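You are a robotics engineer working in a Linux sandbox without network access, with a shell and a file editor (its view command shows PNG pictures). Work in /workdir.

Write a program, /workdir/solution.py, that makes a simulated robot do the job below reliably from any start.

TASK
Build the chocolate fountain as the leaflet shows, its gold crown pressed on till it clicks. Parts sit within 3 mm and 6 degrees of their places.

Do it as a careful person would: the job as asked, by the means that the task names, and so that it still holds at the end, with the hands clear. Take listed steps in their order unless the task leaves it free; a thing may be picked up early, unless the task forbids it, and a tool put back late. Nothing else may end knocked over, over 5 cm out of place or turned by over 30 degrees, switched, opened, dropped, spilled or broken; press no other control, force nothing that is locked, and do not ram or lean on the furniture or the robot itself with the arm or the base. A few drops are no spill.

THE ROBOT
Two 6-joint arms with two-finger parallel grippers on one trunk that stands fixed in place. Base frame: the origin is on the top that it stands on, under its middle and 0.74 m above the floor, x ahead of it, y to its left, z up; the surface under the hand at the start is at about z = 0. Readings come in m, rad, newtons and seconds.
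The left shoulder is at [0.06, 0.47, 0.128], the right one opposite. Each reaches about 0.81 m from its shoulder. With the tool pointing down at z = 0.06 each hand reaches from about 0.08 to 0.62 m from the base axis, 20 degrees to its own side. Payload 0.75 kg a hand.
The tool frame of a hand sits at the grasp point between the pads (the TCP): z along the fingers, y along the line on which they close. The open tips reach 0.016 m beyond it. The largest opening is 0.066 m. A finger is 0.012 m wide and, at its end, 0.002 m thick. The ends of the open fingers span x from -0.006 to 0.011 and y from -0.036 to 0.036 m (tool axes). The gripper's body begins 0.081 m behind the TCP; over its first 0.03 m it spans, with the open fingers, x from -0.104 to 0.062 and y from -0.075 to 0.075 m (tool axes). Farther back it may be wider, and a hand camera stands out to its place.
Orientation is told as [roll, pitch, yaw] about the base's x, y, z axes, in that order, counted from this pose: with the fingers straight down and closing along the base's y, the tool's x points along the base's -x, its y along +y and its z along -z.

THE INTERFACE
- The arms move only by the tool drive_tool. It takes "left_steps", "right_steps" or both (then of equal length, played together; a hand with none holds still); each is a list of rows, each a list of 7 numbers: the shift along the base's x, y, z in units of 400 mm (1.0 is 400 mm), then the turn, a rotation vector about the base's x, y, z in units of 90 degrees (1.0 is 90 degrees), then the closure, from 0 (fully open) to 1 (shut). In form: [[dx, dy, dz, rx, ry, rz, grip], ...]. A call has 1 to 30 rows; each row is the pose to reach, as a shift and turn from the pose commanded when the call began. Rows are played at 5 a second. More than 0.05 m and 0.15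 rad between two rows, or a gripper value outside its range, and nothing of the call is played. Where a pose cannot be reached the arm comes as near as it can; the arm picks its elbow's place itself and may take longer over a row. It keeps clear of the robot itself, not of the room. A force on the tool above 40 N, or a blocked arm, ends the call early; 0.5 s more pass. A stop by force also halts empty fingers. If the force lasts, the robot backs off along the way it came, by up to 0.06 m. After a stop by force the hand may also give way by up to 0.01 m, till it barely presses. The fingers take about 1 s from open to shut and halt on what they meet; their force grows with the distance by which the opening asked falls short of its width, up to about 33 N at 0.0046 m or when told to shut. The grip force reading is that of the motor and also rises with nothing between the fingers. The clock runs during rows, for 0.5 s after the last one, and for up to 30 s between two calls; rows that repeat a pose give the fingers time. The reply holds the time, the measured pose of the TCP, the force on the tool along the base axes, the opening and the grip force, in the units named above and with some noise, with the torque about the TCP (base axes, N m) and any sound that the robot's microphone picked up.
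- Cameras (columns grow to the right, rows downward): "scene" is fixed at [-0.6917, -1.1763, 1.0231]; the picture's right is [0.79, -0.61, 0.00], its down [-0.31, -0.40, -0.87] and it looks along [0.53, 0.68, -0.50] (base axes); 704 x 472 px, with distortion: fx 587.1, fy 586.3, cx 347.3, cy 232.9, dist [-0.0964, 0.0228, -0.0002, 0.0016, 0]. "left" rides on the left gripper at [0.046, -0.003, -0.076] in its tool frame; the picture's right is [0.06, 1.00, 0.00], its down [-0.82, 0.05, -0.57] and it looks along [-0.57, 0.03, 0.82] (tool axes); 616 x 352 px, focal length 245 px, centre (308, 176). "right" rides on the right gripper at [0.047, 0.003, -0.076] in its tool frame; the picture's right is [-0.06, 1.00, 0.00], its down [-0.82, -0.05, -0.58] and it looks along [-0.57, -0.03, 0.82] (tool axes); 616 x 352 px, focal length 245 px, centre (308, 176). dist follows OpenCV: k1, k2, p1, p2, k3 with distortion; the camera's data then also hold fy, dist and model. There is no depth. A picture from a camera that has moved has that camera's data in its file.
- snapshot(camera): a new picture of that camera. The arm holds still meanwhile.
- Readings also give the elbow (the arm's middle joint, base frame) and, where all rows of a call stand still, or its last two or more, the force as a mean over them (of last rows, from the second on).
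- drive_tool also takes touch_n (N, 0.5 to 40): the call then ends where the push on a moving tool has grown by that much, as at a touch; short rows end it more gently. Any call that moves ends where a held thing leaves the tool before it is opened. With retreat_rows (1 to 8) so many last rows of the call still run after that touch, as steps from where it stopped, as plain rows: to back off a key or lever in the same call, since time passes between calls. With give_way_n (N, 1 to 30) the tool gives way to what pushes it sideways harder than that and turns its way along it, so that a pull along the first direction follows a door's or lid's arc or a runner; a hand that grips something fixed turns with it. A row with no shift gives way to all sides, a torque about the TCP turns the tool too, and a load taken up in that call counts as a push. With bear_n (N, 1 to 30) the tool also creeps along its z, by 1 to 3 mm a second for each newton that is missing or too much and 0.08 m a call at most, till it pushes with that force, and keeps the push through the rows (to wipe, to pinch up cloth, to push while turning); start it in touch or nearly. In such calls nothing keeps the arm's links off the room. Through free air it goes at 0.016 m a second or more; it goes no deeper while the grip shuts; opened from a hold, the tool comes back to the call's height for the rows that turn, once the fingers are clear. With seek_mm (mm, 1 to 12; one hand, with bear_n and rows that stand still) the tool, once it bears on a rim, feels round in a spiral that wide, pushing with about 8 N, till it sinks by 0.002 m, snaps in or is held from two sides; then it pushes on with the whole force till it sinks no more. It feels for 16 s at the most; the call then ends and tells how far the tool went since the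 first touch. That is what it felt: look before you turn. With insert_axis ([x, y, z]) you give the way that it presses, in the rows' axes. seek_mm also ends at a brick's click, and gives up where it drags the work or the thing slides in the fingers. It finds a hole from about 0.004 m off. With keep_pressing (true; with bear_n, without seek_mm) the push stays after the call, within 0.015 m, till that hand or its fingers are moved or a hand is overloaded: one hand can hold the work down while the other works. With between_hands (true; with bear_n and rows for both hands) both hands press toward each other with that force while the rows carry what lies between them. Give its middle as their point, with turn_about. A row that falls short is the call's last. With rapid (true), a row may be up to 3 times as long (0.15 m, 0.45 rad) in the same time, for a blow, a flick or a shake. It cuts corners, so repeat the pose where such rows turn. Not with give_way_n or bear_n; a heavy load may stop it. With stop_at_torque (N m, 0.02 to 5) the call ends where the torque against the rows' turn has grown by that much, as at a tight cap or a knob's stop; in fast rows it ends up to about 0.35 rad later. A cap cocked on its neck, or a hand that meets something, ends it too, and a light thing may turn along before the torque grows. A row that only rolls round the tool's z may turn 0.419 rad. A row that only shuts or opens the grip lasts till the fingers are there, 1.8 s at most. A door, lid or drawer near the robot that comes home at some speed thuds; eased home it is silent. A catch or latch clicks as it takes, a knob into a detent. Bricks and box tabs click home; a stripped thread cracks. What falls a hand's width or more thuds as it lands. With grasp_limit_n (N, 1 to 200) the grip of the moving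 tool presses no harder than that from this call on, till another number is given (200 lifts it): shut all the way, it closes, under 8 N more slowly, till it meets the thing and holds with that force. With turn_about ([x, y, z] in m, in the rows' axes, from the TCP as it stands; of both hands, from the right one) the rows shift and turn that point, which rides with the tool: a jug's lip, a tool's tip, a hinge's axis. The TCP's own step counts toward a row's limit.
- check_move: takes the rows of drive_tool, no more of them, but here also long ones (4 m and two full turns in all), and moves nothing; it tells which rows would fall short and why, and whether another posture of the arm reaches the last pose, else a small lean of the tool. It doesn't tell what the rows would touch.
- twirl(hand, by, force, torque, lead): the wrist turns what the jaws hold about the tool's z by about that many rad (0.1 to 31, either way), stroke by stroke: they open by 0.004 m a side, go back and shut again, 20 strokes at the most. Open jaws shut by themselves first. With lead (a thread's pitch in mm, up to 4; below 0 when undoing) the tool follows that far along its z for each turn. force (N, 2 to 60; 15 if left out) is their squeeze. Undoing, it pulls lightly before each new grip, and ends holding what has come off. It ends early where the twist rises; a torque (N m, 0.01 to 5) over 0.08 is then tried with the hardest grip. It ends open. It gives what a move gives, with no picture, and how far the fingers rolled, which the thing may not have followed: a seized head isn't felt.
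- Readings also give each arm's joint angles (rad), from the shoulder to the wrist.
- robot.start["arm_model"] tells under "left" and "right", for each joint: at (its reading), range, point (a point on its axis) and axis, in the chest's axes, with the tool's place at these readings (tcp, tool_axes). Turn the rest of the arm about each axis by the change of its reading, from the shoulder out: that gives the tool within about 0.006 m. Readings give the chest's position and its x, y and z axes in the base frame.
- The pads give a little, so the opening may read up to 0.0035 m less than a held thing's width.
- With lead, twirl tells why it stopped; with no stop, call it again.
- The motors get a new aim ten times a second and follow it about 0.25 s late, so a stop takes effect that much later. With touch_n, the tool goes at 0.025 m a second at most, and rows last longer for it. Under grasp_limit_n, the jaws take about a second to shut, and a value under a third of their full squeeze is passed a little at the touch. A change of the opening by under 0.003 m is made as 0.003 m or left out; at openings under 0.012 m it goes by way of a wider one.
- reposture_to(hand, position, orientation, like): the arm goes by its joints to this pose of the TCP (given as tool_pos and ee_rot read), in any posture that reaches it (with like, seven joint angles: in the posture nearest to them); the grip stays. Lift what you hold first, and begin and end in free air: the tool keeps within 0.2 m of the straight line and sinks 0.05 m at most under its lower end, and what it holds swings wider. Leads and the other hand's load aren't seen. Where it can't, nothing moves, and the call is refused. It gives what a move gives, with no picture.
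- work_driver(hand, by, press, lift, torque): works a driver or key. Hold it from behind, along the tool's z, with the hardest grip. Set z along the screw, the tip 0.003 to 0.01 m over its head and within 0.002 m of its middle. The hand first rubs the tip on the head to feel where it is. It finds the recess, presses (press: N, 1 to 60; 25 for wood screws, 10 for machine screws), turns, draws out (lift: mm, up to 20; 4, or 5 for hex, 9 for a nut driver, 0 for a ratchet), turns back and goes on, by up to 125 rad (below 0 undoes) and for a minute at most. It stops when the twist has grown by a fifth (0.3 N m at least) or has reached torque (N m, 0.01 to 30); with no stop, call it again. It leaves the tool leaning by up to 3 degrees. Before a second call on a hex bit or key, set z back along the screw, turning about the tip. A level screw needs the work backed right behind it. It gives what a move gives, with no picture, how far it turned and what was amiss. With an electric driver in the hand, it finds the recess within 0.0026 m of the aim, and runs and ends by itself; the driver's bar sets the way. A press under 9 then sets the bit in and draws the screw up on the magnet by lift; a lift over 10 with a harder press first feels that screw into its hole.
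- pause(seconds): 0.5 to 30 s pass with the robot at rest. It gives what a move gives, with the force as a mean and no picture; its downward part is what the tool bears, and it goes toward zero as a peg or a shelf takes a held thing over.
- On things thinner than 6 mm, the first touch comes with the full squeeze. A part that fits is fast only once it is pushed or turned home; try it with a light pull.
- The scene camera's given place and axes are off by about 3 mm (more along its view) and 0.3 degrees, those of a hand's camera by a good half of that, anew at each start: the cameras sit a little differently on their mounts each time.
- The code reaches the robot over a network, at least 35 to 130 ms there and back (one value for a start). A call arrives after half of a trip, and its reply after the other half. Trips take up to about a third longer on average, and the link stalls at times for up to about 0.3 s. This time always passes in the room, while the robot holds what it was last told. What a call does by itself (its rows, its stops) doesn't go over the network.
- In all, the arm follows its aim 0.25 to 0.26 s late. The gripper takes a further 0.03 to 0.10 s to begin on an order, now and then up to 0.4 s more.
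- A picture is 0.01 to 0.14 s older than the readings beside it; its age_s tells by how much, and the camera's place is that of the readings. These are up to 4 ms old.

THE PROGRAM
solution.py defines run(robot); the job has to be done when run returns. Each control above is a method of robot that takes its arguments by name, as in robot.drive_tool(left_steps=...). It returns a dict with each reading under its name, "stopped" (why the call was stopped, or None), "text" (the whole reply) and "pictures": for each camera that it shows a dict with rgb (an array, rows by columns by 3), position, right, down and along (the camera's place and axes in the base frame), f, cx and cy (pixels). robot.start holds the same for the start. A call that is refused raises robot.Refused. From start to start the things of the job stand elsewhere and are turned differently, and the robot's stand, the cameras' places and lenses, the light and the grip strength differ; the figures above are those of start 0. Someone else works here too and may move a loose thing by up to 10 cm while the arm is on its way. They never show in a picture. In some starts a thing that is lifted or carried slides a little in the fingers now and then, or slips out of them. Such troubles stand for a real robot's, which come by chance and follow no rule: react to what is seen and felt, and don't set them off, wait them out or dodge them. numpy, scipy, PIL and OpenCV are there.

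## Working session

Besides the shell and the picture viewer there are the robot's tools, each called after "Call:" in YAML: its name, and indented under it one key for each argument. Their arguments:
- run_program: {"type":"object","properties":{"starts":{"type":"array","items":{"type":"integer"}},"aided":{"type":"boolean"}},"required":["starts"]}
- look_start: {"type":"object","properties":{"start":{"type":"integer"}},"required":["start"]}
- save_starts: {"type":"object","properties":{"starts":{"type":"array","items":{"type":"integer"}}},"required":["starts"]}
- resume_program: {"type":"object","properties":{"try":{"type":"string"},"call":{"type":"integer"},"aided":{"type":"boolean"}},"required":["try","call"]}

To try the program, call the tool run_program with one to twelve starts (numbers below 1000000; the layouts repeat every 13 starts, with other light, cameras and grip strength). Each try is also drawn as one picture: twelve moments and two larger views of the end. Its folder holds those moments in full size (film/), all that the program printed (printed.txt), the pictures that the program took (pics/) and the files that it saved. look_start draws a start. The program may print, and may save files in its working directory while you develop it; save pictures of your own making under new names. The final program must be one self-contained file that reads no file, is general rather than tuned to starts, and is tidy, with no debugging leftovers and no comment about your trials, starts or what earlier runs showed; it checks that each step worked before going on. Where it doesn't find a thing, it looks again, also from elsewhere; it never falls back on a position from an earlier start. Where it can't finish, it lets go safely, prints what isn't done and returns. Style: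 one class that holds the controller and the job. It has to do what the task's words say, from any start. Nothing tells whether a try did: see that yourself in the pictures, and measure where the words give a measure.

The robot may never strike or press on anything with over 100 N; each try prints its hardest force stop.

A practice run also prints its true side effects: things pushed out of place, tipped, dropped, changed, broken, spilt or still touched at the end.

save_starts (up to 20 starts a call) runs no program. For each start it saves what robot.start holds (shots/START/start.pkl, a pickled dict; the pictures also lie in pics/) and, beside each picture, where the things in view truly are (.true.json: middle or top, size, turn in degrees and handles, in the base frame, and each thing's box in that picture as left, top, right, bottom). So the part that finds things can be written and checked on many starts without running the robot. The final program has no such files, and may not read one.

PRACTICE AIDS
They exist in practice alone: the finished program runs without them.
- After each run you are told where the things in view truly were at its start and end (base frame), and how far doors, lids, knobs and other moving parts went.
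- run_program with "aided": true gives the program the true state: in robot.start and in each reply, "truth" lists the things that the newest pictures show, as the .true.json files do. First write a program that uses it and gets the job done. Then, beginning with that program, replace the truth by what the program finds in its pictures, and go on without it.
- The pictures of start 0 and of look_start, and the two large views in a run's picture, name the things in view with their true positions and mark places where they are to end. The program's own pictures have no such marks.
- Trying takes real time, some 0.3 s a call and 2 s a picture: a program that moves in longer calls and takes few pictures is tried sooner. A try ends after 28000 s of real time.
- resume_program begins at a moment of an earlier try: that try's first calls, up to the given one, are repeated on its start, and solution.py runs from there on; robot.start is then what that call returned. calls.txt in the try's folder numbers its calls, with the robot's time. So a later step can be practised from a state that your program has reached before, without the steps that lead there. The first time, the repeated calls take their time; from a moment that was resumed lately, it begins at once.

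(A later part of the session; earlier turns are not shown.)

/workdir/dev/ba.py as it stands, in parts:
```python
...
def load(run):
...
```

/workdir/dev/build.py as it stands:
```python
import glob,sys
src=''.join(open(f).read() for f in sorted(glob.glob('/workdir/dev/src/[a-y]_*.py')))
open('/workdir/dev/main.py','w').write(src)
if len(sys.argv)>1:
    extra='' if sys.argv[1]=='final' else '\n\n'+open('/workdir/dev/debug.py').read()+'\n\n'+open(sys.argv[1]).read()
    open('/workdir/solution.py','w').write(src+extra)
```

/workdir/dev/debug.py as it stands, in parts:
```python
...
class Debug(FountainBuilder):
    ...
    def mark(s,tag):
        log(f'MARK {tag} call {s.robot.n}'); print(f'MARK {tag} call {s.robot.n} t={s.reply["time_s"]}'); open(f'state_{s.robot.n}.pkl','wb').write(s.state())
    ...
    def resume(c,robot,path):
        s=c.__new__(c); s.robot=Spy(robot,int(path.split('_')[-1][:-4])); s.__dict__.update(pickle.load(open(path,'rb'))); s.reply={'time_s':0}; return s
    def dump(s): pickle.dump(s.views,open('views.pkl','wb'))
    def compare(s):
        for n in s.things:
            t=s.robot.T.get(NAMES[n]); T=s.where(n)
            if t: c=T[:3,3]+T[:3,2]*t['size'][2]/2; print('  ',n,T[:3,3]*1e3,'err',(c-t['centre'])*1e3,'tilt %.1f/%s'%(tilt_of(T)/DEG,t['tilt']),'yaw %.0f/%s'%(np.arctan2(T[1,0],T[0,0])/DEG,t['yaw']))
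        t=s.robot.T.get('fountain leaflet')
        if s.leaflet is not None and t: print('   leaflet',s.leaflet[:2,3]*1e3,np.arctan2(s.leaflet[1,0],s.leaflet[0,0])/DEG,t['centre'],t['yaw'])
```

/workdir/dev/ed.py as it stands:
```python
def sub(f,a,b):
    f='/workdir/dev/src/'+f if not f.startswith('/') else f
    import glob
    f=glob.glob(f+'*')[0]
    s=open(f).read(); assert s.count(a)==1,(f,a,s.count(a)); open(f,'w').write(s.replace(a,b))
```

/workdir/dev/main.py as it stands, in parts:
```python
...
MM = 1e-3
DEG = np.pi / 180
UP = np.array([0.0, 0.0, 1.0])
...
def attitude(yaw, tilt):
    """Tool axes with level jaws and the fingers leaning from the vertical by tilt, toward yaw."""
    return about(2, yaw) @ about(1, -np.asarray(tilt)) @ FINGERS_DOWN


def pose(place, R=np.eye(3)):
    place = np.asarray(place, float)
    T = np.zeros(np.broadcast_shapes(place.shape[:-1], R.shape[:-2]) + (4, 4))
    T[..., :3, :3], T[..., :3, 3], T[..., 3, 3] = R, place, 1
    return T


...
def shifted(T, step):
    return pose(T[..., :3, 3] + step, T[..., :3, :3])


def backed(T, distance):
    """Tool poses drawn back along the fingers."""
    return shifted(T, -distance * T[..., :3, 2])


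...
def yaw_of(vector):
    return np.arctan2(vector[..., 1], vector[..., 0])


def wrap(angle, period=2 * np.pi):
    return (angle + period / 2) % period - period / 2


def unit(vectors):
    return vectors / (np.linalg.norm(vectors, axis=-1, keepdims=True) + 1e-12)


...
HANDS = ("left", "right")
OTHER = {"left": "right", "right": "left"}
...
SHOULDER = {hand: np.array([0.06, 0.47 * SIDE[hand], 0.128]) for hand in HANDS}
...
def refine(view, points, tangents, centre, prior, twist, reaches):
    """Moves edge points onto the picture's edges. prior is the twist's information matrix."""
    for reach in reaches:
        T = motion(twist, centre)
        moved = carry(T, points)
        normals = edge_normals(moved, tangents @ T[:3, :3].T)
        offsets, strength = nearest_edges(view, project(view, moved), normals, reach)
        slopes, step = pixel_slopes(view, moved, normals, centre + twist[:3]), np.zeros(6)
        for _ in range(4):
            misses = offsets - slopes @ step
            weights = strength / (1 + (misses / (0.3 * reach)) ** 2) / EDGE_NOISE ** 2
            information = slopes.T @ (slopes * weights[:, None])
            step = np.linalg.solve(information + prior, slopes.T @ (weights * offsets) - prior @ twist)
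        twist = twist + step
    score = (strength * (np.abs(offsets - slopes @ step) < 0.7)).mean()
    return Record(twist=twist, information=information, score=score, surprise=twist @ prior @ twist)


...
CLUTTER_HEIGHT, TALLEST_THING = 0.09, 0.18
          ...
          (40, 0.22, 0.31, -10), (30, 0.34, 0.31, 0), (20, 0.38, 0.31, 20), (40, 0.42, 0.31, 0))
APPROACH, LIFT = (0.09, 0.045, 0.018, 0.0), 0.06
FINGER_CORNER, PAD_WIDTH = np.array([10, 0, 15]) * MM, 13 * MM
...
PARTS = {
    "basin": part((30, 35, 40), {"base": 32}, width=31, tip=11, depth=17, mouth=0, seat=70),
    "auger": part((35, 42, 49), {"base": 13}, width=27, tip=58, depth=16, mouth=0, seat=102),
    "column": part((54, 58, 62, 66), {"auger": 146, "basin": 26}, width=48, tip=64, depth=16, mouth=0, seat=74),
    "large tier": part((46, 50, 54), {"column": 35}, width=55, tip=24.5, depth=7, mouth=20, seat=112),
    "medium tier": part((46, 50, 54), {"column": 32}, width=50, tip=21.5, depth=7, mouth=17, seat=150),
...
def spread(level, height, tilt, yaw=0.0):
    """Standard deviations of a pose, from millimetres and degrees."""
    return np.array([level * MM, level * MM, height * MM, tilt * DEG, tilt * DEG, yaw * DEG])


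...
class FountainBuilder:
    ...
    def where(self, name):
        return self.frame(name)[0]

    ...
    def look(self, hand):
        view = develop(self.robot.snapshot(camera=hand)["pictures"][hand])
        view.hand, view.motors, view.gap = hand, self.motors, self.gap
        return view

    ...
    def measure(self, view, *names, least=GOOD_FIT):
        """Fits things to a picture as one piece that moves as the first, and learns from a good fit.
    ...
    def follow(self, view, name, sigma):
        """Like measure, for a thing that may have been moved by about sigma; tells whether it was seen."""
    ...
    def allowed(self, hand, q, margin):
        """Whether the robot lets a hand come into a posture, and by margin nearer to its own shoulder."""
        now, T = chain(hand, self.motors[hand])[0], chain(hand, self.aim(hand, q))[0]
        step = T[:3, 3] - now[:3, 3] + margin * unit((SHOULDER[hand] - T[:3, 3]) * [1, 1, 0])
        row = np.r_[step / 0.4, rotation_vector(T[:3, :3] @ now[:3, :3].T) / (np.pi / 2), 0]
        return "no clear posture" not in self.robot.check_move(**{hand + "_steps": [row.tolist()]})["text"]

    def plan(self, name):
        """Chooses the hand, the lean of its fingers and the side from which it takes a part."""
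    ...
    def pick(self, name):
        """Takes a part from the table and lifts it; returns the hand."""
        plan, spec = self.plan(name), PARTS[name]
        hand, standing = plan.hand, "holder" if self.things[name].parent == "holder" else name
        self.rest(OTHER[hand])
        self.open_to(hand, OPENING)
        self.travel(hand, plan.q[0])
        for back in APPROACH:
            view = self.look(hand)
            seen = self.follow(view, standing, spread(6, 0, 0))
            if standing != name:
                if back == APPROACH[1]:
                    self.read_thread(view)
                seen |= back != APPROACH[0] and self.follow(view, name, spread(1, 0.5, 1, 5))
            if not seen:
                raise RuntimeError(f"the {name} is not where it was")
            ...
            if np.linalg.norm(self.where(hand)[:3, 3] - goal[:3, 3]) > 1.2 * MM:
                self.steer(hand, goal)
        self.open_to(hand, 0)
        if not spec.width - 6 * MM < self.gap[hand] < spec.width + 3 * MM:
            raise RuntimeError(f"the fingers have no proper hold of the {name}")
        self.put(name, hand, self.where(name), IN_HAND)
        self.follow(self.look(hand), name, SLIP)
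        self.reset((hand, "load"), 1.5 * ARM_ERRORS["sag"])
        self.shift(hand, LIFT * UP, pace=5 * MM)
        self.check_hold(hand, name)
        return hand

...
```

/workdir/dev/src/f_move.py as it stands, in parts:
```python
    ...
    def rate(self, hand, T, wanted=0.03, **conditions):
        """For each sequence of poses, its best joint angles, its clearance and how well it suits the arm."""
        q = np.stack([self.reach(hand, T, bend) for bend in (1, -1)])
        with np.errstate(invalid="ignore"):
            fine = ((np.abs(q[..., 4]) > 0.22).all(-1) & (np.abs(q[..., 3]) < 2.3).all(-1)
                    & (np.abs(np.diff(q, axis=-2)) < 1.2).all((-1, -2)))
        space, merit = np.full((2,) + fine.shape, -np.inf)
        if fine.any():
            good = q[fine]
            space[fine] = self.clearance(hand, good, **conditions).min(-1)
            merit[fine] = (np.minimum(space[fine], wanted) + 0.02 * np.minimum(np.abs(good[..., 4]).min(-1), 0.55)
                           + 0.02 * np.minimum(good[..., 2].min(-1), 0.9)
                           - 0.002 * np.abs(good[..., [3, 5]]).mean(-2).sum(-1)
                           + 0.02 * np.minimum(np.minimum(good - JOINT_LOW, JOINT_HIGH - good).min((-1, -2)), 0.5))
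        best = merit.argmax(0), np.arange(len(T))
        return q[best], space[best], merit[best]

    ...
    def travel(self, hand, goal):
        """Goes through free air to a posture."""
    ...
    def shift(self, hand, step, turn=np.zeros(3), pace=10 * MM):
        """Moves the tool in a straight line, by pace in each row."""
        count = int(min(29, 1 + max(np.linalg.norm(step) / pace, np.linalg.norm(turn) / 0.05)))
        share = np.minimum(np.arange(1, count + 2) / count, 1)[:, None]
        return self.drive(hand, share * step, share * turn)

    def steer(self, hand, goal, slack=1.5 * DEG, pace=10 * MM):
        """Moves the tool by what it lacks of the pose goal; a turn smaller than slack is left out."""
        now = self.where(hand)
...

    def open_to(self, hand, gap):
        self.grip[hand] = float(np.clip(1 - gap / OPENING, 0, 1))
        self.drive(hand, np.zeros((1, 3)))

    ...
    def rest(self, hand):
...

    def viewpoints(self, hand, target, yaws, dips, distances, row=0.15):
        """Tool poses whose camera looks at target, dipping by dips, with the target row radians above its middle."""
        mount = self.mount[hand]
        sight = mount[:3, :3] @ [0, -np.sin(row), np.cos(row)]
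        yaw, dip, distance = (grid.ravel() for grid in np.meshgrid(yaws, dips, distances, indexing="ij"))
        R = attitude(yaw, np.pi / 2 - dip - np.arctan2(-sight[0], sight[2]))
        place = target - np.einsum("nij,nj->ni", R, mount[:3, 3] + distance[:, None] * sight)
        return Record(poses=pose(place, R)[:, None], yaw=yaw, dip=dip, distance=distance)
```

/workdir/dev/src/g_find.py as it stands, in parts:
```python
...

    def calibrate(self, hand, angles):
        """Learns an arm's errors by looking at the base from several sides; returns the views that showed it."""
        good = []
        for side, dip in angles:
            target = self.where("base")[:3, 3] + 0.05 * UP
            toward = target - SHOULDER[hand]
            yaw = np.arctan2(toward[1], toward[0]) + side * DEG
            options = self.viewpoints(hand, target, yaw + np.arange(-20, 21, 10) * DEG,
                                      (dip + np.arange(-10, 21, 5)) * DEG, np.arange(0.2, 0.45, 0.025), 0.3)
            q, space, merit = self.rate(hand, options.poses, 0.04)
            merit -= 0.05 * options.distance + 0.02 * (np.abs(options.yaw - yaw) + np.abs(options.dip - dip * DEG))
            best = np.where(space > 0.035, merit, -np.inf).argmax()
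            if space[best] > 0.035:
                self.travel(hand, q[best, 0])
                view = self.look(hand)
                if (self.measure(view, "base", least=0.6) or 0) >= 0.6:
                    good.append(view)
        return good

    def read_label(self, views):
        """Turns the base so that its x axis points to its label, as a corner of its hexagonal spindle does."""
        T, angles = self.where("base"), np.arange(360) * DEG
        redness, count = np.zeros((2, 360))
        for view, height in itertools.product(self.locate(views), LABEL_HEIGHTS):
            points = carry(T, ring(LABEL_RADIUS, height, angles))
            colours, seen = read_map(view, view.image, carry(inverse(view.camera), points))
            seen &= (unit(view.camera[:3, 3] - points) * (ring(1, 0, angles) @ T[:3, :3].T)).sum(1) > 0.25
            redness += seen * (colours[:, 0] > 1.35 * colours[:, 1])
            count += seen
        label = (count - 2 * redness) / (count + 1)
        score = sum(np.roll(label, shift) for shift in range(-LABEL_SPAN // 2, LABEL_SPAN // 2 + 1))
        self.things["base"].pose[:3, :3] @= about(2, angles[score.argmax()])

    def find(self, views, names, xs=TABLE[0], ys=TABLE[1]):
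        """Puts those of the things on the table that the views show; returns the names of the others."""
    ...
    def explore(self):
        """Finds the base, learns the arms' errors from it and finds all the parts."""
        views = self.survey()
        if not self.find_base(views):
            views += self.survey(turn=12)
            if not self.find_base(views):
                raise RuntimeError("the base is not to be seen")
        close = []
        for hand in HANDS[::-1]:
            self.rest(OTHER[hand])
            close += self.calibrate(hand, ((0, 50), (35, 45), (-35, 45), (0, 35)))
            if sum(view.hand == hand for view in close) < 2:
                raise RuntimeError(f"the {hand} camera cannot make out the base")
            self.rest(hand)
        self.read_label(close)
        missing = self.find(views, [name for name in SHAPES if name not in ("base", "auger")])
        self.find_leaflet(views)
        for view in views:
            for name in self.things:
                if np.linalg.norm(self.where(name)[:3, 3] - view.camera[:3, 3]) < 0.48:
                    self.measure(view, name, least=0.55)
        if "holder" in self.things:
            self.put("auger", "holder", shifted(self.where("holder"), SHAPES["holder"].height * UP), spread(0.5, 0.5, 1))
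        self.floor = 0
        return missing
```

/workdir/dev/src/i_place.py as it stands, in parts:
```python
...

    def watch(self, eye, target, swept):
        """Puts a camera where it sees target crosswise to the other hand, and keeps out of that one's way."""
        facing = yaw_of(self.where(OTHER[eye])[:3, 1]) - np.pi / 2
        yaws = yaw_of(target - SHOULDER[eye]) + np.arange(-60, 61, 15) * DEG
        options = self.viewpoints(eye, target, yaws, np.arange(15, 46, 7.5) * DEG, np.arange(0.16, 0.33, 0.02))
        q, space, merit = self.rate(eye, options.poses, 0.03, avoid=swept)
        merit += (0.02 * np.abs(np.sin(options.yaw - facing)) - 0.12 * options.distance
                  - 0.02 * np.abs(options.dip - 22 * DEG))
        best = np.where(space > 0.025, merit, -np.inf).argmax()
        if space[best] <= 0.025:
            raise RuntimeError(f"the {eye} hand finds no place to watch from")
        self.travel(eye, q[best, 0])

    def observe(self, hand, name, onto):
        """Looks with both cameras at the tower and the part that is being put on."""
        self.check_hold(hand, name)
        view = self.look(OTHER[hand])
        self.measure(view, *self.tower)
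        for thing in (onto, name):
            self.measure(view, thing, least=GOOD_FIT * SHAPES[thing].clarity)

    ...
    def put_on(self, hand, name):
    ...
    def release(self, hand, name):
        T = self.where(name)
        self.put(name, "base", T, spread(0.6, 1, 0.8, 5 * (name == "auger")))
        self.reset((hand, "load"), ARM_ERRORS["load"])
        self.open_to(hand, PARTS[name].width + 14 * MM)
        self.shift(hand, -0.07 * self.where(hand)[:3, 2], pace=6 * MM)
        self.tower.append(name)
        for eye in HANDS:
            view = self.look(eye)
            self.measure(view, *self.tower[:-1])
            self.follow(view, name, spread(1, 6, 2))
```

```bash
cd /workdir; sed -n '/MARK picked basin/,$p' runs/020_start0/log.txt | grep -v '    fit' | cut -c1-230; sed -n '/MARK placed column/,$p' runs/020_start0/log.txt; python3 - <<'E'
import pickle
V=pickle.load(open('/workdir/runs/020_start0/views.pkl','rb')); last=None
for v in V:
    t=v['truth'].get('large fountain tier')
    if t and t['centre']!=last: print(v['n'],t['centre']); last=t['centre']
E
```

```text
MARK picked basin call 80
  OBS 89 | h 84.7 aside -0.85 -1.71 turn [0.5 0.2]
  drive 90 left cmd [ -0.8  -1.5 -15.8] [ 0.  0. -0.] got [ -0.1  -1.1 -11.3] [-0.3 -0.2  0.1] gap 30.1 F [ 1.4 -1.5  3.2]  | h 73.3 aside -0.91 -0.48 turn [0.8 0.4]
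  drive 91 left cmd [ -0.6  -0.8 -12.5] [ 0.8  0.4 -0. ] got [ -1.   -0.6 -12.6] [0.6 0.3 0. ] gap 30.1 F [ 0.6 -2.1  2.8]  | h 60.8 aside 0.21 -0.14 turn [0.2 0.1]
  OBS 93 | h 60.1 aside 0.72 -0.84 turn [0.2 0.2]
  drive 94 left cmd [ 0.6 -0.8 -8.4] [ 0.  0. -0.] got [ 0.2 -0.4 -8.4] [ 0. -0.  0.] gap 30.1 F [ 1.5 -1.8  2.9]  | h 51.7 aside 0.48 -0.47 turn [0.2 0.2]
  drive 95 left cmd [ 0.4 -0.4 -5.9] [ 0.  0. -0.] got [ 0.3 -0.8 -5.7] [-0.   0.  -0.1] gap 30.1 F [ 2.6 -2.7  3.4]  | h 46.0 aside 0.18 0.33 turn [0.3 0.1]
  OBS 97 | h 45.6 aside 0.34 0.22 turn [0.3 0.1]
  drive 98 left cmd [ 0.3  0.2 -4.1] [ 0.  0. -0.] got [-0.1 -0.2 -3.9] [ 0. -0.  0.] gap 30.1 F [ 1.3 -1.6  3.3]  | h 41.7 aside 0.42 0.40 turn [0.3 0.1]
  drive 99 left cmd [ 0.3  0.2 -2.9] [ 0.  0. -0.] got [-0.3  0.5 -3.6] [ 0. -0.  0.] gap 30.1 F [ 1.3 -2.4  2.7]  | h 38.1 aside 0.71 -0.11 turn [0.3 0.1]
  OBS 101 | h 38.1 aside 0.75 -0.07 turn [0.3 0.2]
  drive 102 left cmd [ 0.5 -0.  -1.8] [ 0.  0. -0.] got [ 0.2 -0.3 -3.2] [ 0.1  0.1 -0. ] gap 30.1 F [-1.7  0.9  1.1]  | h 34.9 aside 0.62 0.16 turn [0.2 0. ]
  OBS 104 | h 35.0 aside 0.61 0.12 turn [0.2 0. ]
  drive 105 left cmd [ 0.4  0.1 -1. ] [ 0.  0. -0.] got [ 0.3  0.1 -0.8] [-0.1 -0.1  0. ] gap 30.1 F [ 1.7 -3.5  3. ]  | h 34.2 aside 0.27 0.07 turn [0.3 0.1]
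  drive 106 left cmd [ 0.2  0.  -1. ] [ 0.  0. -0.] got [ 0.   0.  -0.4] [ 0.  -0.   0.1] gap 30.1 F [ 0.8 -0.3  1.8]  | h 33.8 aside 0.27 0.07 turn [0.3 0.1]
  drive 107 left cmd [ 0.2  0.  -1. ] [ 0.  0. -0.] got [ 0.2 -0.2 -0.4] [ 0.   0.  -0.1] gap 30.1 F [ 1.  -2.3  2.9]  | h 33.4 aside 0.09 0.25 turn [0.2 0.1]
  drive 108 left cmd [ 0.1  0.1 -1. ] [ 0.  0. -0.] got [ 0.1  0.5 -1. ] [-0.  0.  0.] gap 30.1 F [ 0.1 -2.   3.4]  | h 32.4 aside -0.01 -0.25 turn [0.2 0.1]
  OBS 110 | h 32.4 aside 0.05 -0.06 turn [0.3 0.1]
  drive 111 left cmd [-0. -0. -6.] [0. 0. 0.] got [ 0.8 -0.3 -4.7] [-0.1 -0.1  0. ] gap 30.1 F [ 0.5 -2.4  3.2]  | h 27.7 aside -0.81 0.27 turn [0.4 0.1]
  OBS 113 | h 27.3 aside -0.48 0.32 turn [0.2 0. ]
  drive 114 left cmd [ -0.  -0. -12.] [0. 0. 0.] got [ -0.5   0.9 -13.5] [0.1 0.1 0. ] gap 30.1 F [ 1.5 -2.9  2.7]  | h 13.8 aside 0.07 -0.60 turn [ 0.1 -0. ]
  OBS 116 | h 13.9 aside 0.23 -0.41 turn [ 0.  -0.1]
  drive 117 left cmd [ -0.  -0. -12.] [0. 0. 0.] got [ -0.   -0.1 -11.3] [-0.2  0.  -0. ] gap 30.1 F [ 1.2 -2.   2.3]  | h 2.6 aside 0.26 -0.19 turn [ 0.2 -0.1]
  OBS 119 | h 2.6 aside 0.54 0.00 turn [ 0.1 -0.2]
  drive 120 left cmd [-0.  -0.  -3.6] [0. 0. 0.] got [ 0.3 -0.7 -3.3] [ 0.1 -0.1  0. ] gap 30.1 F [ 1.2 -2.   3.8]  | h -0.7 aside 0.17 0.64 turn [ 0.  -0.1]
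  OBS 122 | h -0.5 aside 0.16 0.80 turn [ 0.1 -0.1]
  drive 123 left cmd [0. 0. 0.]  got [ 0.7  0.6 -0.4] [ 0.  -0.3 -0. ] gap 45.1 F [0.9 0.3 3.2]  
  drive 124 left cmd [-20.5  27.7  60.9] [0. 0. 0.] got [-17.7  25.5  45.2] [1.2 0.9 0.1] gap 45.1 F [  7.2 -12.4  -0.3]  
MARK placed basin call 126
   ! 127 check_move None ['every row is in reach']
PLAN auger left tilt 35 yaw 218 space 31 q [   0.3  -17.4  142.3   20.7   84.6 -149.7]
  drive 130 left cmd [0. 0. 0.]  got [-0.8  0.2 -0.2] [ 0.   0.2 -0. ] gap 66.1 F [ 4.6 -7.  -2.6]  
  drive 135 left cmd [-2.7 -0.5  2.6] [-0. -0.  0.] got [-3.8 -0.5  2.5] [-0.5  0.1 -0.1] gap 66.1 F [9.7 0.6 0.8]  
  drive 137 left cmd [-19.1 -15.7 -36.7] [-0. -0.  0.] got [-20.6 -15.2 -34.9] [-0.   0.2  0. ] gap 66.1 F [9.9 2.2 0.3]  
  drive 139 left cmd [-10.5  -9.9 -23.6] [-0. -0.  0.] got [-11.1  -9.3 -22.7] [ 0.1 -0.3  0. ] gap 66.1 F [7.5 1.6 2.3]  
   ! 141 drive_tool None ["left hand out of reach, approached as far as the arm can: row 2 (row 2: the arm would meet the robot's body; short by 0.008 m and 0.0 rad)"]
  drive 141 left cmd [ -7.6  -6.7 -15.5] [-0. -0.  0.] got [-3.9 -3.8 -7.8] [-0.  -0.2  0. ] gap 66.1 F [5.5 2.2 2.3]  
   ! 142 drive_tool None ["left hand out of reach, approached as far as the arm can: row 1 (row 1: the arm would meet the robot's body; short by 0.009 m and 0.0 rad)"]
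  drive 142 left cmd [-3.7 -2.9 -7.7] [-0. -0.  0.] got [-0.2 -0.5 -0.5] [ 0.1 -0.1 -0. ] gap 66.1 F [5.4 1.2 3. ]  
   ! 143 drive_tool None ["left hand out of reach, approached as far as the arm can: row 1 (row 1: the arm would meet the robot's body; short by 0.008 m and 0.0 rad)"]
  drive 143 left cmd [-3.4 -2.4 -7.2] [-0.  0.  0.] got [ 0.  -0.  -0.1] [-0.  0.  0.] gap 66.1 F [5.5 1.7 2.5]  
   ! 144 drive_tool None ["left hand out of reach, approached as far as the arm can: row 1 (row 1: the arm would meet the robot's body; short by 0.008 m and 0.0 rad)"]
  drive 144 left cmd [-3.4 -2.4 -7.1] [-0.  0.  0.] got [-0.1 -0.  -0.1] [-0.  0.  0.] gap 66.1 F [3.6 0.8 1.5]  
   ! 145 drive_tool None ["left hand out of reach, approached as far as the arm can: row 1 (row 1: the arm would meet the robot's body; short by 0.008 m and 0.0 rad)"]
  drive 145 left cmd [-3.3 -2.4 -7. ] [-0.  0.  0.] got [-0.1 -0.  -0.1] [-0.1  0.1  0. ] gap 66.1 F [4.7 1.6 1.3]  
  drive 146 left cmd [0. 0. 0.]  got [-0.2 -0.2  0. ] [ 0.  0. -0.] gap 24.8 F [ 2.9  0.5 -0.4]  
  drive 148 left cmd [ 0.  0. 60.] [0. 0. 0.] got [-2.1 -0.  55.8] [ 0.   1.  -0.3] gap 24.8 F [ 0.9 -0.6 -7.3]  
MARK picked auger call 149
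  OBS 156 | h 54.9 aside 1.78 -3.48 turn [0.3 0.3] yaw -32.4
  drive 157 left cmd [  1.6  -3.1 -12.6] [0. 0. 0.] got [ 3.5 -3.4 -8. ] [-0.3 -0.5  0.3] gap 24.8 F [ 1.5 -1.6  4.7]  | h 46.9 aside -2.49 0.33 turn [0.6 0.8] yaw -32.1
  drive 158 left cmd [ -1.1  -0.6 -10.1] [0.6 0.8 0.1] got [ -1.4  -0.9 -11.4] [ 0.6  0.7 -0. ] gap 24.8 F [-2.9  4.3  1. ]  | h 35.5 aside -0.14 0.38 turn [0.1 0.1] yaw -32.1
  OBS 160 | h 35.1 aside 0.10 0.16 turn [-0.   0.1] yaw -32.0
  drive 161 left cmd [ 0.1  0.1 -6.6] [-0.  0. -0.] got [-0.7 -0.1 -6.1] [0.1 0.2 0.1] gap 24.8 F [ 2.7 -2.4  4.3]  | h 29.1 aside 1.14 0.09 turn [-0.1 -0.1] yaw -31.9
  drive 162 left cmd [ 1.   0.1 -4.8] [-0. -0. -0.] got [ 0.2 -0.3 -3.1] [-0.2 -0.1 -0.1] gap 24.8 F [ 1. -2.  4.]  | h 26.0 aside 0.73 0.75 turn [0.1 0. ] yaw -32.0
  OBS 164 | h 25.8 aside 0.86 0.78 turn [0.1 0. ] yaw -31.9
  drive 165 left cmd [ 0.8  0.7 -3.8] [ 0.  0. -0.] got [-0.4  0.6 -6.4] [ 0.2  0.2 -0.1] gap 24.8 F [ 2.1 -4.2  4.9]  | h 19.4 aside 1.54 -0.15 turn [-0.1 -0.2] yaw -32.0
  OBS 167 | h 19.5 aside 1.58 -0.12 turn [-0.1 -0.1] yaw -32.0
  drive 168 left cmd [ 0.9 -0.1 -1.9] [-0. -0.  0.] got [ 0.9 -0.  -0.6] [-0.1 -0.1 -0. ] gap 24.8 F [ 0.2 -0.7  4.9]  | h 18.9 aside 0.54 0.06 turn [-0. -0.] yaw -32.1
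  drive 169 left cmd [ 0.3  0.  -1.8] [-0. -0.  0.] got [ 1.  -0.3 -1.3] [ 0.  -0.1  0.1] gap 24.8 F [ 2.  -2.5  4.9]  | h 17.6 aside -0.60 0.35 turn [-0.   0.1] yaw -32.0
  drive 170 left cmd [-0.4  0.2 -1.4] [-0.  0. -0.] got [-0.1  0.5 -3. ] [ 0.1  0.2 -0. ] gap 24.8 F [ 2.4 -3.5  4.1]  | h 14.6 aside -0.22 -0.31 turn [-0.1 -0.1] yaw -32.0
  OBS 172 | h 14.5 aside -0.17 -0.22 turn [-0.1 -0.1] yaw -32.0
  drive 173 left cmd [-0.1 -0.1 -1. ] [-0. -0. -0.] got [ 0.1 -0.2 -0.5] [ 0.  -0.1  0.1] gap 24.8 F [ 0.8 -2.1  4.8]  | h 14.0 aside -0.41 -0.03 turn [-0.1 -0. ] yaw -31.9
  drive 174 left cmd [-0. -0. -6.] [0. 0. 0.] got [-0.3  0.5 -6.9] [-0.   0.1  0.1] gap 24.8 F [ 2.4 -3.8  5.2]  | h 7.1 aside -0.05 -0.53 turn [-0.1 -0.1] yaw -31.8
  OBS 176 | h 7.2 aside 0.08 -0.41 turn [-0.1 -0.1] yaw -31.9
  drive 177 left cmd [-0.  -0.  -8.2] [0. 0. 0.] got [ 0.2 -0.  -5.2] [-0.2 -0.  -0.1] gap 24.8 F [ 1.3 -1.5  4.9]  | h 2.0 aside -0.21 -0.05 turn [ 0.1 -0. ] yaw -31.9
  OBS 179 | h 1.9 aside -0.15 0.13 turn [ 0.1 -0.1] yaw -32.0
  drive 180 left cmd [-0.  -0.  -2.9] [0. 0. 0.] got [ 0.1 -0.3 -2.4] [-0.  0.  0.] gap 24.8 F [ 1.7 -2.5  7.7]  | h -0.5 aside -0.26 0.42 turn [ 0.1 -0.1] yaw -31.9
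  OBS 182 | h -0.5 aside -0.21 0.39 turn [ 0.1 -0.1] yaw -32.0
  drive 183 left cmd [0. 0. 0.]  got [-0.1  0.3 -1.3] [-0.   0.   0.1] gap 40.9 F [ 2.9 -2.5  4.7]  
  drive 184 left cmd [-2.7 40.1 57.3] [0. 0. 0.] got [-1.1 35.9 35.7] [ 1.6  1.5 -0.2] gap 40.9 F [ 5.1 -6.1 -2.9]  
MARK placed auger call 186
   ! 187 check_move None ['every row is in reach']
PLAN column right tilt 54 yaw 105 space 48 q [ 78.2  44.8  64.6  49.6  28.8 -62.3]
  drive 190 right cmd [0. 0. 0.]  got [ 0.  -0.  -0.1] [ 0. -0. -0.] gap 66.1 F [-0.3 -1.4  1.9]  
  drive 195 right cmd [-0.8  3.3 -8.6] [-0.  0. -0.] got [-0.7  3.4 -8.3] [ 0.1  0.1 -0.2] gap 66.1 F [-1.3 -9.9  2.1]  
  drive 197 right cmd [ -9.3  35.1 -26.6] [-0.  0.  0.] got [ -9.6  34.3 -28.1] [-0.   0.   0.2] gap 66.1 F [ -2.6 -14.    0.8]  
  drive 199 right cmd [ -5.8  21.8 -14.3] [-0.  0. -0.] got [ -5.1  21.7 -15.4] [-0.1 -0.1 -0.2] gap 66.1 F [ -1.6 -16.    1.6]  
  drive 201 right cmd [-4.3 14.2 -9.8] [-0.  0.  0.] got [-3.7 14.7 -9.3] [ 0.1 -0.1 -0. ] gap 66.1 F [ -3.4 -18.    1.7]  
  drive 202 right cmd [0. 0. 0.]  got [-0.1  0.8 -0.6] [-0.4 -0.  -0.4] gap 46.5 F [ -3.  -14.2   2.3]  
  drive 204 right cmd [ 0.  0. 60.] [0. 0. 0.] got [-1.7  0.4 22.2] [-2.8  0.4  0.7] gap 46.5 F [ 0.   1.3 -9.2]  
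MARK picked column call 205
  OBS 211 | h 212.8 aside 2.58 3.01 turn [-0.5 -0. ]
  drive 212 right cmd [  2.3   2.7 -20.1] [-0. -0.  0.] got [  2.2   4.7 -24.1] [-0.4  0.3  0.1] gap 46.5 F [2.8 6.  5.2]  | h 188.7 aside 0.73 -1.14 turn [-0.2 -0.3]
  drive 213 right cmd [  0.7  -1.  -12.8] [-0. -0.  0.] got [  1.6   0.9 -21.1] [-0.7  0.3 -0.1] gap 46.5 F [ 3.4 11.2  5.3]  | h 167.7 aside -0.36 -1.02 turn [ 0.5 -0.7]
  OBS 215 | h 167.4 aside -0.39 -1.00 turn [ 0.5 -0.6]
  drive 216 right cmd [-1.2 -1.6 -6.4] [ 0.5 -0.6  0. ] got [  1.4   0.5 -12.9] [-0.2 -0.3 -0. ] gap 46.5 F [ 6.3 16.6  4.9]  | h 154.5 aside -2.14 -1.12 turn [ 0.8 -0.4]
  OBS 218 | h 154.6 aside -2.12 -1.03 turn [ 0.8 -0.4]
  drive 219 right cmd [-1.3 -0.6 -2.6] [ 0. -0.  0.] got [-0.4 -1.6 -4.5] [-0.2  0.1 -0.2] gap 46.5 F [ 6.9 17.   5. ]  | h 150.1 aside -1.61 0.86 turn [ 1.  -0.4]
  OBS 221 | h 150.0 aside -1.66 0.95 turn [ 1.  -0.4]
  drive 222 right cmd [-1.   0.6 -1.2] [ 0. -0.  0.] got [-0.5  0.1  0.4] [ 0.1 -0.1 -0.1] gap 46.5 F [ 6.5 13.5  3.2]  | h 150.4 aside -1.36 0.70 turn [ 0.9 -0.3]
  drive 223 right cmd [-0.8  0.4 -1.3] [ 0. -0.  0.] got [-0.7 -0.1 -2.6] [-0.1  0.  -0.1] gap 46.5 F [ 7.1 17.4  5.5]  | h 147.8 aside -0.62 0.92 turn [ 1.  -0.3]
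  drive 224 right cmd [-0.4  0.6 -1. ] [ 0. -0.  0.] got [-0.5  0.2  0.2] [0.1 0.  0. ] gap 46.5 F [ 7.3 13.9  3. ]  | h 148.0 aside -0.08 0.64 turn [ 0.9 -0.3]
  drive 225 right cmd [-0.   0.4 -1. ] [ 0. -0.  0.] got [-0.4  0.2  0.1] [ 0.  -0.1 -0. ] gap 46.5 F [ 5.5 10.5  0.7]  | h 148.1 aside 0.24 0.40 turn [ 0.9 -0.3]
  drive 226 right cmd [ 0.1  0.2 -1. ] [ 0. -0.  0.] got [-0.1  0.4 -0.4] [ 0.1 -0.1  0. ] gap 46.5 F [ 7.2 15.8  4.9]  | h 147.7 aside 0.25 -0.18 turn [ 0.7 -0.2]
  drive 227 right cmd [ 0.1 -0.1 -1. ] [ 0. -0.  0.] got [ 0.  -0.   0.1] [ 0.1 -0.1 -0. ] gap 46.5 F [ 5.2 13.3  5.5]  | h 147.8 aside 0.14 -0.34 turn [ 0.6 -0.2]
  drive 228 right cmd [ 0.1 -0.2 -1. ] [ 0. -0.  0.] got [-0.2 -0.7 -3.8] [-0.2  0.1  0. ] gap 46.5 F [ 7.  15.1  3.9]  | h 144.0 aside 0.54 0.63 turn [ 0.8 -0.3]
  OBS 230 | h 144.1 aside 0.25 0.56 turn [ 0.9 -0.3]
  drive 231 right cmd [-0. -0. -6.] [0. 0. 0.] got [-0.1  0.5 -3.7] [ 0.1 -0.1 -0. ] gap 46.5 F [ 7.  15.3  3.9]  | h 140.4 aside 0.22 -0.13 turn [ 0.8 -0.2]
  OBS 233 | h 140.3 aside 0.20 -0.02 turn [ 0.8 -0.2]
  OBS 237 | h 140.6 aside 0.40 -0.16 turn [ 0.7 -0.2]
  drive 238 right cmd [  0.1  -1.2 -25. ] [ 0.7 -0.2  0. ] got [  0.3  -1.2 -28.5] [ 0.4 -0.1 -0.5] gap 46.5 F [ 6.4 16.3  2.4]  | h 112.2 aside 0.06 0.53 turn [ 0.4 -0.1]
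  drive 239 right cmd [  0.1   0.5 -25. ] [ 0. -0.  0.] got [ -0.8  -1.6 -23. ] [ 0.4 -0.1  0.1] gap 46.5 F [ 5.5 14.8  2.1]  | h 89.1 aside 0.70 1.60 turn [-0.  0.]
  OBS 241 | h 88.6 aside 0.69 1.73 turn [0. 0.]
  drive 242 right cmd [  0.6   1.6 -18.8] [ 0.  0. -0.] got [ -0.2  -0.8 -11.4] [ 0.8 -0.3 -0.1] gap 46.5 F [ 3.7 10.4  1.2]  | h 77.1 aside 0.51 1.43 turn [-0.8  0.3]
  drive 243 right cmd [  0.9   2.4 -15.4] [-0.8  0.3  0. ] got [-0.2 -0.5 -4.9] [ 0.3 -0.3  0.1] gap 46.5 F [0.7 4.1 2.6]  | h 72.3 aside 0.31 1.50 turn [-1.1  0.6]
  drive 244 right cmd [  1.1   2.9 -13.9] [-1.1  0.6  0. ] got [  1.6   1.4 -11.3] [-1.1  0.4 -0.2] gap 46.5 F [-0.7  0.3  2.1]  | h 60.9 aside -0.78 1.66 turn [-0.   0.2]
  OBS 246 | h 61.1 aside -1.13 1.48 turn [-0.1  0.3]
  drive 247 right cmd [ -1.    1.3 -10.5] [-0.  0.  0.] got [-0.   0.9 -9.2] [-0.1  0.2 -0.1] gap 46.5 F [0.7 2.2 3.6]  | h 51.8 aside -0.86 0.69 turn [-0.   0.1]
  drive 248 right cmd [-0.8  0.6 -7.7] [-0.  0.  0.] got [ 0.2  0.7 -7.6] [ 0.1  0.1 -0.1] gap 46.5 F [1.1 1.5 3. ]  | h 44.2 aside -0.89 -0.08 turn [-0.1  0. ]
  OBS 250 | h 44.2 aside -0.94 -0.04 turn [-0.1  0. ]
  drive 251 right cmd [-0.8 -0.  -5.5] [-0.  0.  0.] got [-1.3  0.  -5.3] [-0. -0. -0.] gap 46.5 F [0.1 0.7 3.1]  | h 38.9 aside 0.31 -0.04 turn [-0.1  0. ]
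  drive 252 right cmd [ 0.3 -0.  -3.9] [-0.  0.  0.] got [ 0.1  0.  -4.6] [-0.  -0.1  0. ] gap 46.5 F [0.7 1.3 3.2]  | h 34.4 aside 0.05 -0.01 turn [-0.   0.1]
  OBS 254 | h 34.2 aside 0.06 0.03 turn [-0.   0.1]
  drive 255 right cmd [ 0.   0.  -2.5] [-0.  0.  0.] got [-0.1  0.5 -2.5] [-0. -0. -0.] gap 46.5 F [0.5 2.1 4.5]  | h 31.7 aside 0.13 -0.43 turn [-0.   0.1]
  drive 256 right cmd [ 0.1 -0.3 -1.7] [-0.  0.  0.] got [-0.5 -0.5 -2.1] [ 0.  -0.   0.1] gap 46.5 F [-0.5  0.5  2.6]  | h 29.6 aside 0.61 0.10 turn [-0.   0.1]
  OBS 258 | h 29.8 aside 0.48 0.12 turn [-0.   0.2]
  drive 259 right cmd [ 0.3  0.1 -1.1] [-0.  0.  0.] got [ 0.   0.2 -0.5] [-0. -0. -0.] gap 46.5 F [0.9 1.3 3.7]  | h 29.3 aside 0.47 -0.08 turn [-0.   0.2]
  drive 260 right cmd [ 0.3 -0.  -1. ] [-0.  0.  0.] got [-0.1  0.4 -1.3] [ 0.  -0.   0.1] gap 46.5 F [-0.4  1.7  3.7]  | h 28.0 aside 0.56 -0.46 turn [-0.   0.2]
  drive 261 right cmd [ 0.3 -0.3 -1. ] [-0.  0.  0.] got [ 0.1  0.2 -0.9] [-0.  -0.  -0.1] gap 46.5 F [0.5 1.7 3.6]  | h 27.1 aside 0.45 -0.64 turn [-0.   0.2]
  OBS 263 | h 27.2 aside 0.33 -0.64 turn [-0.   0.2]
  drive 264 right cmd [-0. -0. -6.] [0. 0. 0.] got [ 0.1  0.  -5.1] [ 0.  -0.1  0.1] gap 46.5 F [0.2 1.7 3.7]  | h 22.1 aside 0.10 -0.69 turn [-0.   0.3]
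  OBS 266 | h 21.9 aside 0.08 -0.61 turn [-0.   0.3]
  drive 267 right cmd [ -0.  -0. -12.] [0. 0. 0.] got [  0.2  -0.3 -11.9] [-0.  -0.  -0.2] gap 46.5 F [0.7 2.5 3.3]  | h 10.1 aside -0.14 -0.33 turn [-0.   0.3]
  OBS 269 | h 10.2 aside -0.20 -0.31 turn [-0.   0.3]
  drive 270 right cmd [ -0.   -0.  -11.2] [0. 0. 0.] got [  0.   -0.3 -10.8] [ 0.1 -0.1 -0. ] gap 46.5 F [0.2 2.7 5.9]  | h -0.6 aside -0.34 -0.20 turn [-0.1  0.4]
  OBS 272 | h -0.4 aside -0.58 -0.27 turn [-0.1  0.4]
  drive 273 right cmd [0. 0. 0.]  got [0.5 0.2 0.5] [ 0.1 -0.3 -0. ] gap 62.6 F [0.8 0.5 0.2]  
  drive 274 right cmd [-50.8 -25.5  40.8] [0. 0. 0.] got [-49.4 -22.5  24.4] [-1.6  0.6  0.2] gap 62.6 F [ 5.2 12.2 -1.6]  
MARK placed column call 276
   ! 277 check_move None ['every row is in reach']
PLAN large tier right tilt 46 yaw 150 space 47 q [  32.8   25.   105.5   41.    78.5 -136.4]
  drive 280 right cmd [0. 0. 0.]  got [-0.  -0.7 -0.2] [-0.1 -0.  -0.2] gap 66.1 F [ 3.1  8.1 -2.3]  
MARK placed column call 276
   ! 277 check_move None ['every row is in reach']
PLAN large tier right tilt 46 yaw 150 space 47 q [  32.8   25.   105.5   41.    78.5 -136.4]
  drive 280 right cmd [0. 0. 0.]  got [-0.  -0.7 -0.2] [-0.1 -0.  -0.2] gap 66.1 F [ 3.1  8.1 -2.3]  
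    fit 285 right large tier+0 n360 sc 0.05 sur 1.1 [ 1.3 -0.   0.1] [-0.1 -0.  -0.1]
    fit 285 right large tier+0 n360 sc 0.11 sur 4.7 [-12.5  -1.   -5.6] [ 0.6 -0.1 -0.2]
3 [0.279, -0.175, 0.017]
285 [0.338, -0.175, 0.017]
```

```bash
cd /workdir; python3 - <<'E'
import sys; sys.path.insert(0,'/workdir/dev')
from ed import sub
# one way to aim a camera
s=open('dev/src/f_move.py').read()
s=s[:s.index('    def viewpoints(')]+'''    def face(self, hand, target, yaw, dip, distance, margin=0.035, **conditions):
        """Aims a camera at target, as nearly as it can along that yaw and dip and from that distance.

        The target shows beside the fingers. Tells whether there was room.
        """
        mount = self.mount[hand]
        sight = mount[:3, :3] @ [0, -np.sin(SIGHT_OFF_FINGERS), np.cos(SIGHT_OFF_FINGERS)]
        aside, steeper, farther = (axis.ravel() for axis in np.meshgrid(
            np.arange(-90, 91, 15) * DEG, np.arange(-8, 25, 8) * DEG, np.arange(0, 0.2, 0.022)))
        R = attitude(yaw + aside, np.pi / 2 - dip - steeper - np.arctan2(-sight[0], sight[2]))
        places = target - np.einsum("nij,nj->ni", R, mount[:3, 3] + (distance + farther)[:, None] * sight)
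        q, space, merit = self.rate(hand, pose(places, R)[:, None], margin + 5 * MM, **conditions)
        merit -= 0.1 * farther + 0.015 * np.abs(aside) + 0.025 * np.abs(steeper)
        best = np.where(space > margin, merit, -np.inf).argmax()
        if space[best] > margin:
            self.travel(hand, q[best, 0])
        return space[best] > margin

'''
open('dev/src/f_move.py','w').write(s)
sub('d_','APPROACH, LIFT =','SIGHT_OFF_FINGERS = 0.2\nAPPROACH, LIFT =')
sub('d_','width=27, tip=58,','width=26, tip=75,')
sub('f_','0.02 * np.minimum(good[..., 2].min(-1), 0.9)','0.02 * np.minimum(good[..., 2].min(-1), 1.3)')
sub('f_','''    def open_to(''','''    def go(self, hand, goal, within, pace=10 * MM):
        """Steers again and again, since the joints' friction holds the tool back; tells whether it got there."""
        for _ in range(6):
            if np.linalg.norm(self.where(hand)[:3, 3] - goal[:3, 3]) < within:
                return True
            self.steer(hand, goal, pace=pace)
        return False

    def open_to(''')
s=open('dev/src/g_find.py').read()
a=s.index('    def calibrate('); b=s.index('    def read_label')
s=s[:a]+'''    def look_round(self, hand, target, distance, angles):
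        """Yields views of target; angles are pairs of a yaw off the shoulder's line and a dip, in degrees."""
        for side, dip in angles:
            if self.face(hand, target, yaw_of(target - SHOULDER[hand]) + side * DEG, dip * DEG, distance):
                yield self.look(hand)

    def calibrate(self, hand):
        """Learns an arm's errors by looking at the base from several sides; returns the views that showed it."""
        views = self.look_round(hand, self.where("base")[:3, 3] + 0.05 * UP, 0.22, CALIBRATION)
        good = [view for view in views if (self.measure(view, "base", least=0.6) or 0) >= 0.6]
        if len(good) < 2:
            raise RuntimeError(f"the {hand} camera cannot make out the base")
        return good

'''+s[b:]
s=s.replace('''            close += self.calibrate(hand, ((0, 50), (35, 45), (-35, 45), (0, 35)))
            if sum(view.hand == hand for view in close) < 2:
                raise RuntimeError(f"the {hand} camera cannot make out the base")
''','''            close += self.calibrate(hand)
''')
s+='''
    def search(self, name):
        """Looks for a thing that has left its place: first round that place, then all over the table."""
        last, self.floor = self.where(name)[:3, 3] * [1, 1, 0], TALLEST_THING
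        hand = min(HANDS, key=lambda hand: np.linalg.norm(last - SHOULDER[hand]))
        self.rest(OTHER[hand])
        views = list(self.look_round(hand, last, 0.3, ((0, 60), (45, 55), (-45, 55))))
        if self.find(views, [name], *(last[:2, None] + [-0.15, 0.15])):
            raise RuntimeError(f"the {name} is not to be found")
        for view in views:
            self.measure(view, name, least=0.55)
        self.floor = 0
'''
open('dev/src/g_find.py','w').write(s)
sub('d_','SIGHT_OFF_FINGERS = 0.2','CALIBRATION = ((0, 50), (35, 45), (-35, 45), (0, 35))\nSIGHT_OFF_FINGERS = 0.2')
sub('h_','''margin * unit((SHOULDER[hand] - T[:3, 3]) * [1, 1, 0])''','''margin * (unit((SHOULDER[hand] - T[:3, 3]) * [1, 1, 0]) - UP)''')
sub('h_','and by margin nearer to its own shoulder','and by margin nearer to its own foot')
sub('h_','''        self.travel(hand, plan.q[0])
''','''        if self.face(hand, self.where(name)[:3, 3], plan.yaw, 55 * DEG, 0.3):
            if not self.follow(self.look(hand), standing, spread(6, 0, 0)):
                raise RuntimeError(f"the {name} is not where it was")
        self.travel(hand, plan.q[0])
''')
sub('h_','''        for _ in range(4):
            if np.linalg.norm(self.where(hand)[:3, 3] - goal[:3, 3]) > 1.2 * MM:
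                self.steer(hand, goal)
''','''        self.go(hand, goal, 1.2 * MM)
''')
sub('h_','''        self.shift(hand, LIFT * UP, pace=5 * MM)
''','''        self.go(hand, shifted(self.where(hand), LIFT * UP), 12 * MM, pace=5 * MM)
''')
s=open('dev/src/i_place.py').read()
a=s.index('    def watch('); b=s.index('    def observe')
s=s[:a]+'''    def watch(self, eye, target, swept):
        """Puts a camera where it sees target crosswise to the other hand, and keeps out of that one's way."""
        own = yaw_of(target - SHOULDER[eye])
        crosswise = own + wrap(yaw_of(self.where(OTHER[eye])[:3, 1]) - own, np.pi)
        if not self.face(eye, target, crosswise, 22 * DEG, 0.16, 0.025, avoid=swept):
            raise RuntimeError(f"the {eye} hand finds no place to watch from")

'''+s[b:]
s=s.replace("self.shift(hand, -0.07 * self.where(hand)[:3, 2], pace=6 * MM)","self.go(hand, backed(self.where(hand), 0.07), 12 * MM, pace=6 * MM)")
open('dev/src/i_place.py','w').write(s)
E
cat > tmp/r6.py <<'E'
def run(robot):
    b=Debug.resume(robot,'/workdir/runs/020_start0/state_276.pkl'); t=time.process_time()
    try:
        for name in list(PARTS)[3:]:
            try: h=b.pick(name)
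            except RuntimeError as e:
                print(e); b.search(name); h=b.pick(name)
            b.mark('picked '+name); b.put_on(h,name); b.mark('placed '+name)
    except Exception: traceback.print_exc()
    b.compare(); print('cpu',time.process_time()-t); b.dump()
E
python3 dev/build.py tmp/r6.py
```

```text
(no output)
```

Call:
resume_program:
  try: "020_start0"
  call: 276
  aided: true

```text
start 0: the program ran to its end; ended at 312 s after 23 calls; force stops 0; side effects: none; picture: runs/021_start0/film.png
truly, at the start (base frame, m): fountain basin middle [0.345, 0.249, 0.018], turned -85.0 degrees; auger middle [0.189, 0.402, 0.093], turned -88.0 degrees; fountain column middle [0.132, 0.208, 0.078], turned 180.0 degrees; large fountain tier middle [0.279, -0.175, 0.017], turned -81.0 degrees; medium fountain tier middle [0.271, -0.334, 0.016], turned 89.0 degrees; small fountain tier middle [0.485, -0.17, 0.014], turned -71.0 degrees; auger guide middle [0.483, -0.284, 0.017], turned -136.0 degrees; fountain crown middle [0.2, 0.016, 0.013], turned 160.0 degrees; fountain base middle [0.375, 0.0, 0.058], turned -90.0 degrees; fountain leaflet middle [0.56, 0.327, 0.133], turned -91.0 degrees; auger holder middle [0.189, 0.402, 0.017], turned -88.0 degrees
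truly, at the end (base frame, m): fountain basin middle [0.375, 0.0, 0.088], turned -139.0 degrees; fountain column middle [0.376, 0.0, 0.152], turned 102.0 degrees; large fountain tier middle [0.288, -0.172, 0.017], turned -74.0 degrees; medium fountain tier middle [0.271, -0.334, 0.016], turned 89.0 degrees; small fountain tier middle [0.485, -0.17, 0.014], turned -71.0 degrees; auger guide middle [0.483, -0.284, 0.017], turned -136.0 degrees; fountain crown middle [0.2, 0.016, 0.013], turned 160.0 degrees; fountain base middle [0.375, 0.0, 0.058], turned -90.0 degrees; auger holder middle [0.186, 0.401, 0.017], turned -90.0 degrees; rose bush middle [0.265, 0.61, 0.033], turned -90.0 degrees; rose bush middle [0.33, 0.61, 0.033], turned -90.0 degrees; fountain leaflet middle [0.56, 0.327, 0.133], turned -91.0 degrees; podium middle [0.405, 0.61, 0.023], turned -90.0 degrees; parts holder middle [0.338, 0.67, 0.009], turned -90.0 degrees; purple racehorse middle [0.31, 0.715, 0.038], turned -90.0 degrees; red racehorse middle [0.36, 0.715, 0.038], turned -90.0 degrees
MARK picked large tier call 298 t=309.7
Traceback (most recent call last):
  File "solution.py", line 1395, in run
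    b.mark('picked '+name); b.put_on(h,name); b.mark('placed '+name)
                            ~~~~~~~~^^^^^^^^
  File "solution.py", line 1304, in put_on
    spec, swept = PARTS[name], self.bring(hand, name)
                               ~~~~~~~~~~^^^^^^^^^^^^
  File "solution.py", line 1236, in bring
    self.travel(hand, q[best, 0])
    ~~~~~~~~~~~^^^^^^^^^^^^^^^^^^
  File "solution.py", line 921, in travel
    self.check(hand, self.robot.reposture_to(
    ~~~~~~~~~~^^^^^^^^^^^^^^^^^^^^^^^^^^^^^^^
  File "solution.py", line 935, in check
    raise RuntimeError(f"the {name} has left the fingers")
RuntimeError: the large tier has left the fingers
   base [371.8  -0.8   0. ] err [-3.2 -0.8 -0.5] tilt 0.0/0 yaw 178/-90.0
   large tier [ 280.1 -173.2  140.4] err [ -8.1  -0.6 140.4] tilt 2.2/0 yaw -1/-74.0
   crown [196.   14.6  -0. ] err [-4.  -1.4 -0. ] tilt 0.0/0 yaw -0/160.0
   medium tier [ 267.7 -335.5   -0. ] err [-3.3 -1.5 -0.5] tilt 0.0/0 yaw -0/89.0
   basin [371.7  -1.5  69.6] err [-3.3 -1.5 -0.9] tilt 0.1/0 yaw -54/-139.0
   holder [185.1 400.7   0. ] err [-0.9 -0.3 -0.5] tilt 0.0/0 yaw -0/-90.0
   small tier [ 481.6 -171.8   -0. ] err [-3.4 -1.8 -0. ] tilt 0.0/0 yaw 0/-71.0
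   guide [ 479.8 -285.9   -0. ] err [-3.2 -1.9 -0. ] tilt 0.0/0 yaw -0/-136.0
   column [372.2  -1.2  73.6] err [-3.8 -1.2 -0.9] tilt 0.0/0 yaw -79/102.0
   auger [371.8  -1.  101.5] err [-3.1 -1.  -1. ] tilt 0.1/0 yaw -33/-32.0
   leaflet [560. 325.] -2.0 [0.56, 0.327, 0.133] -91.0
cpu 2.520927118
```

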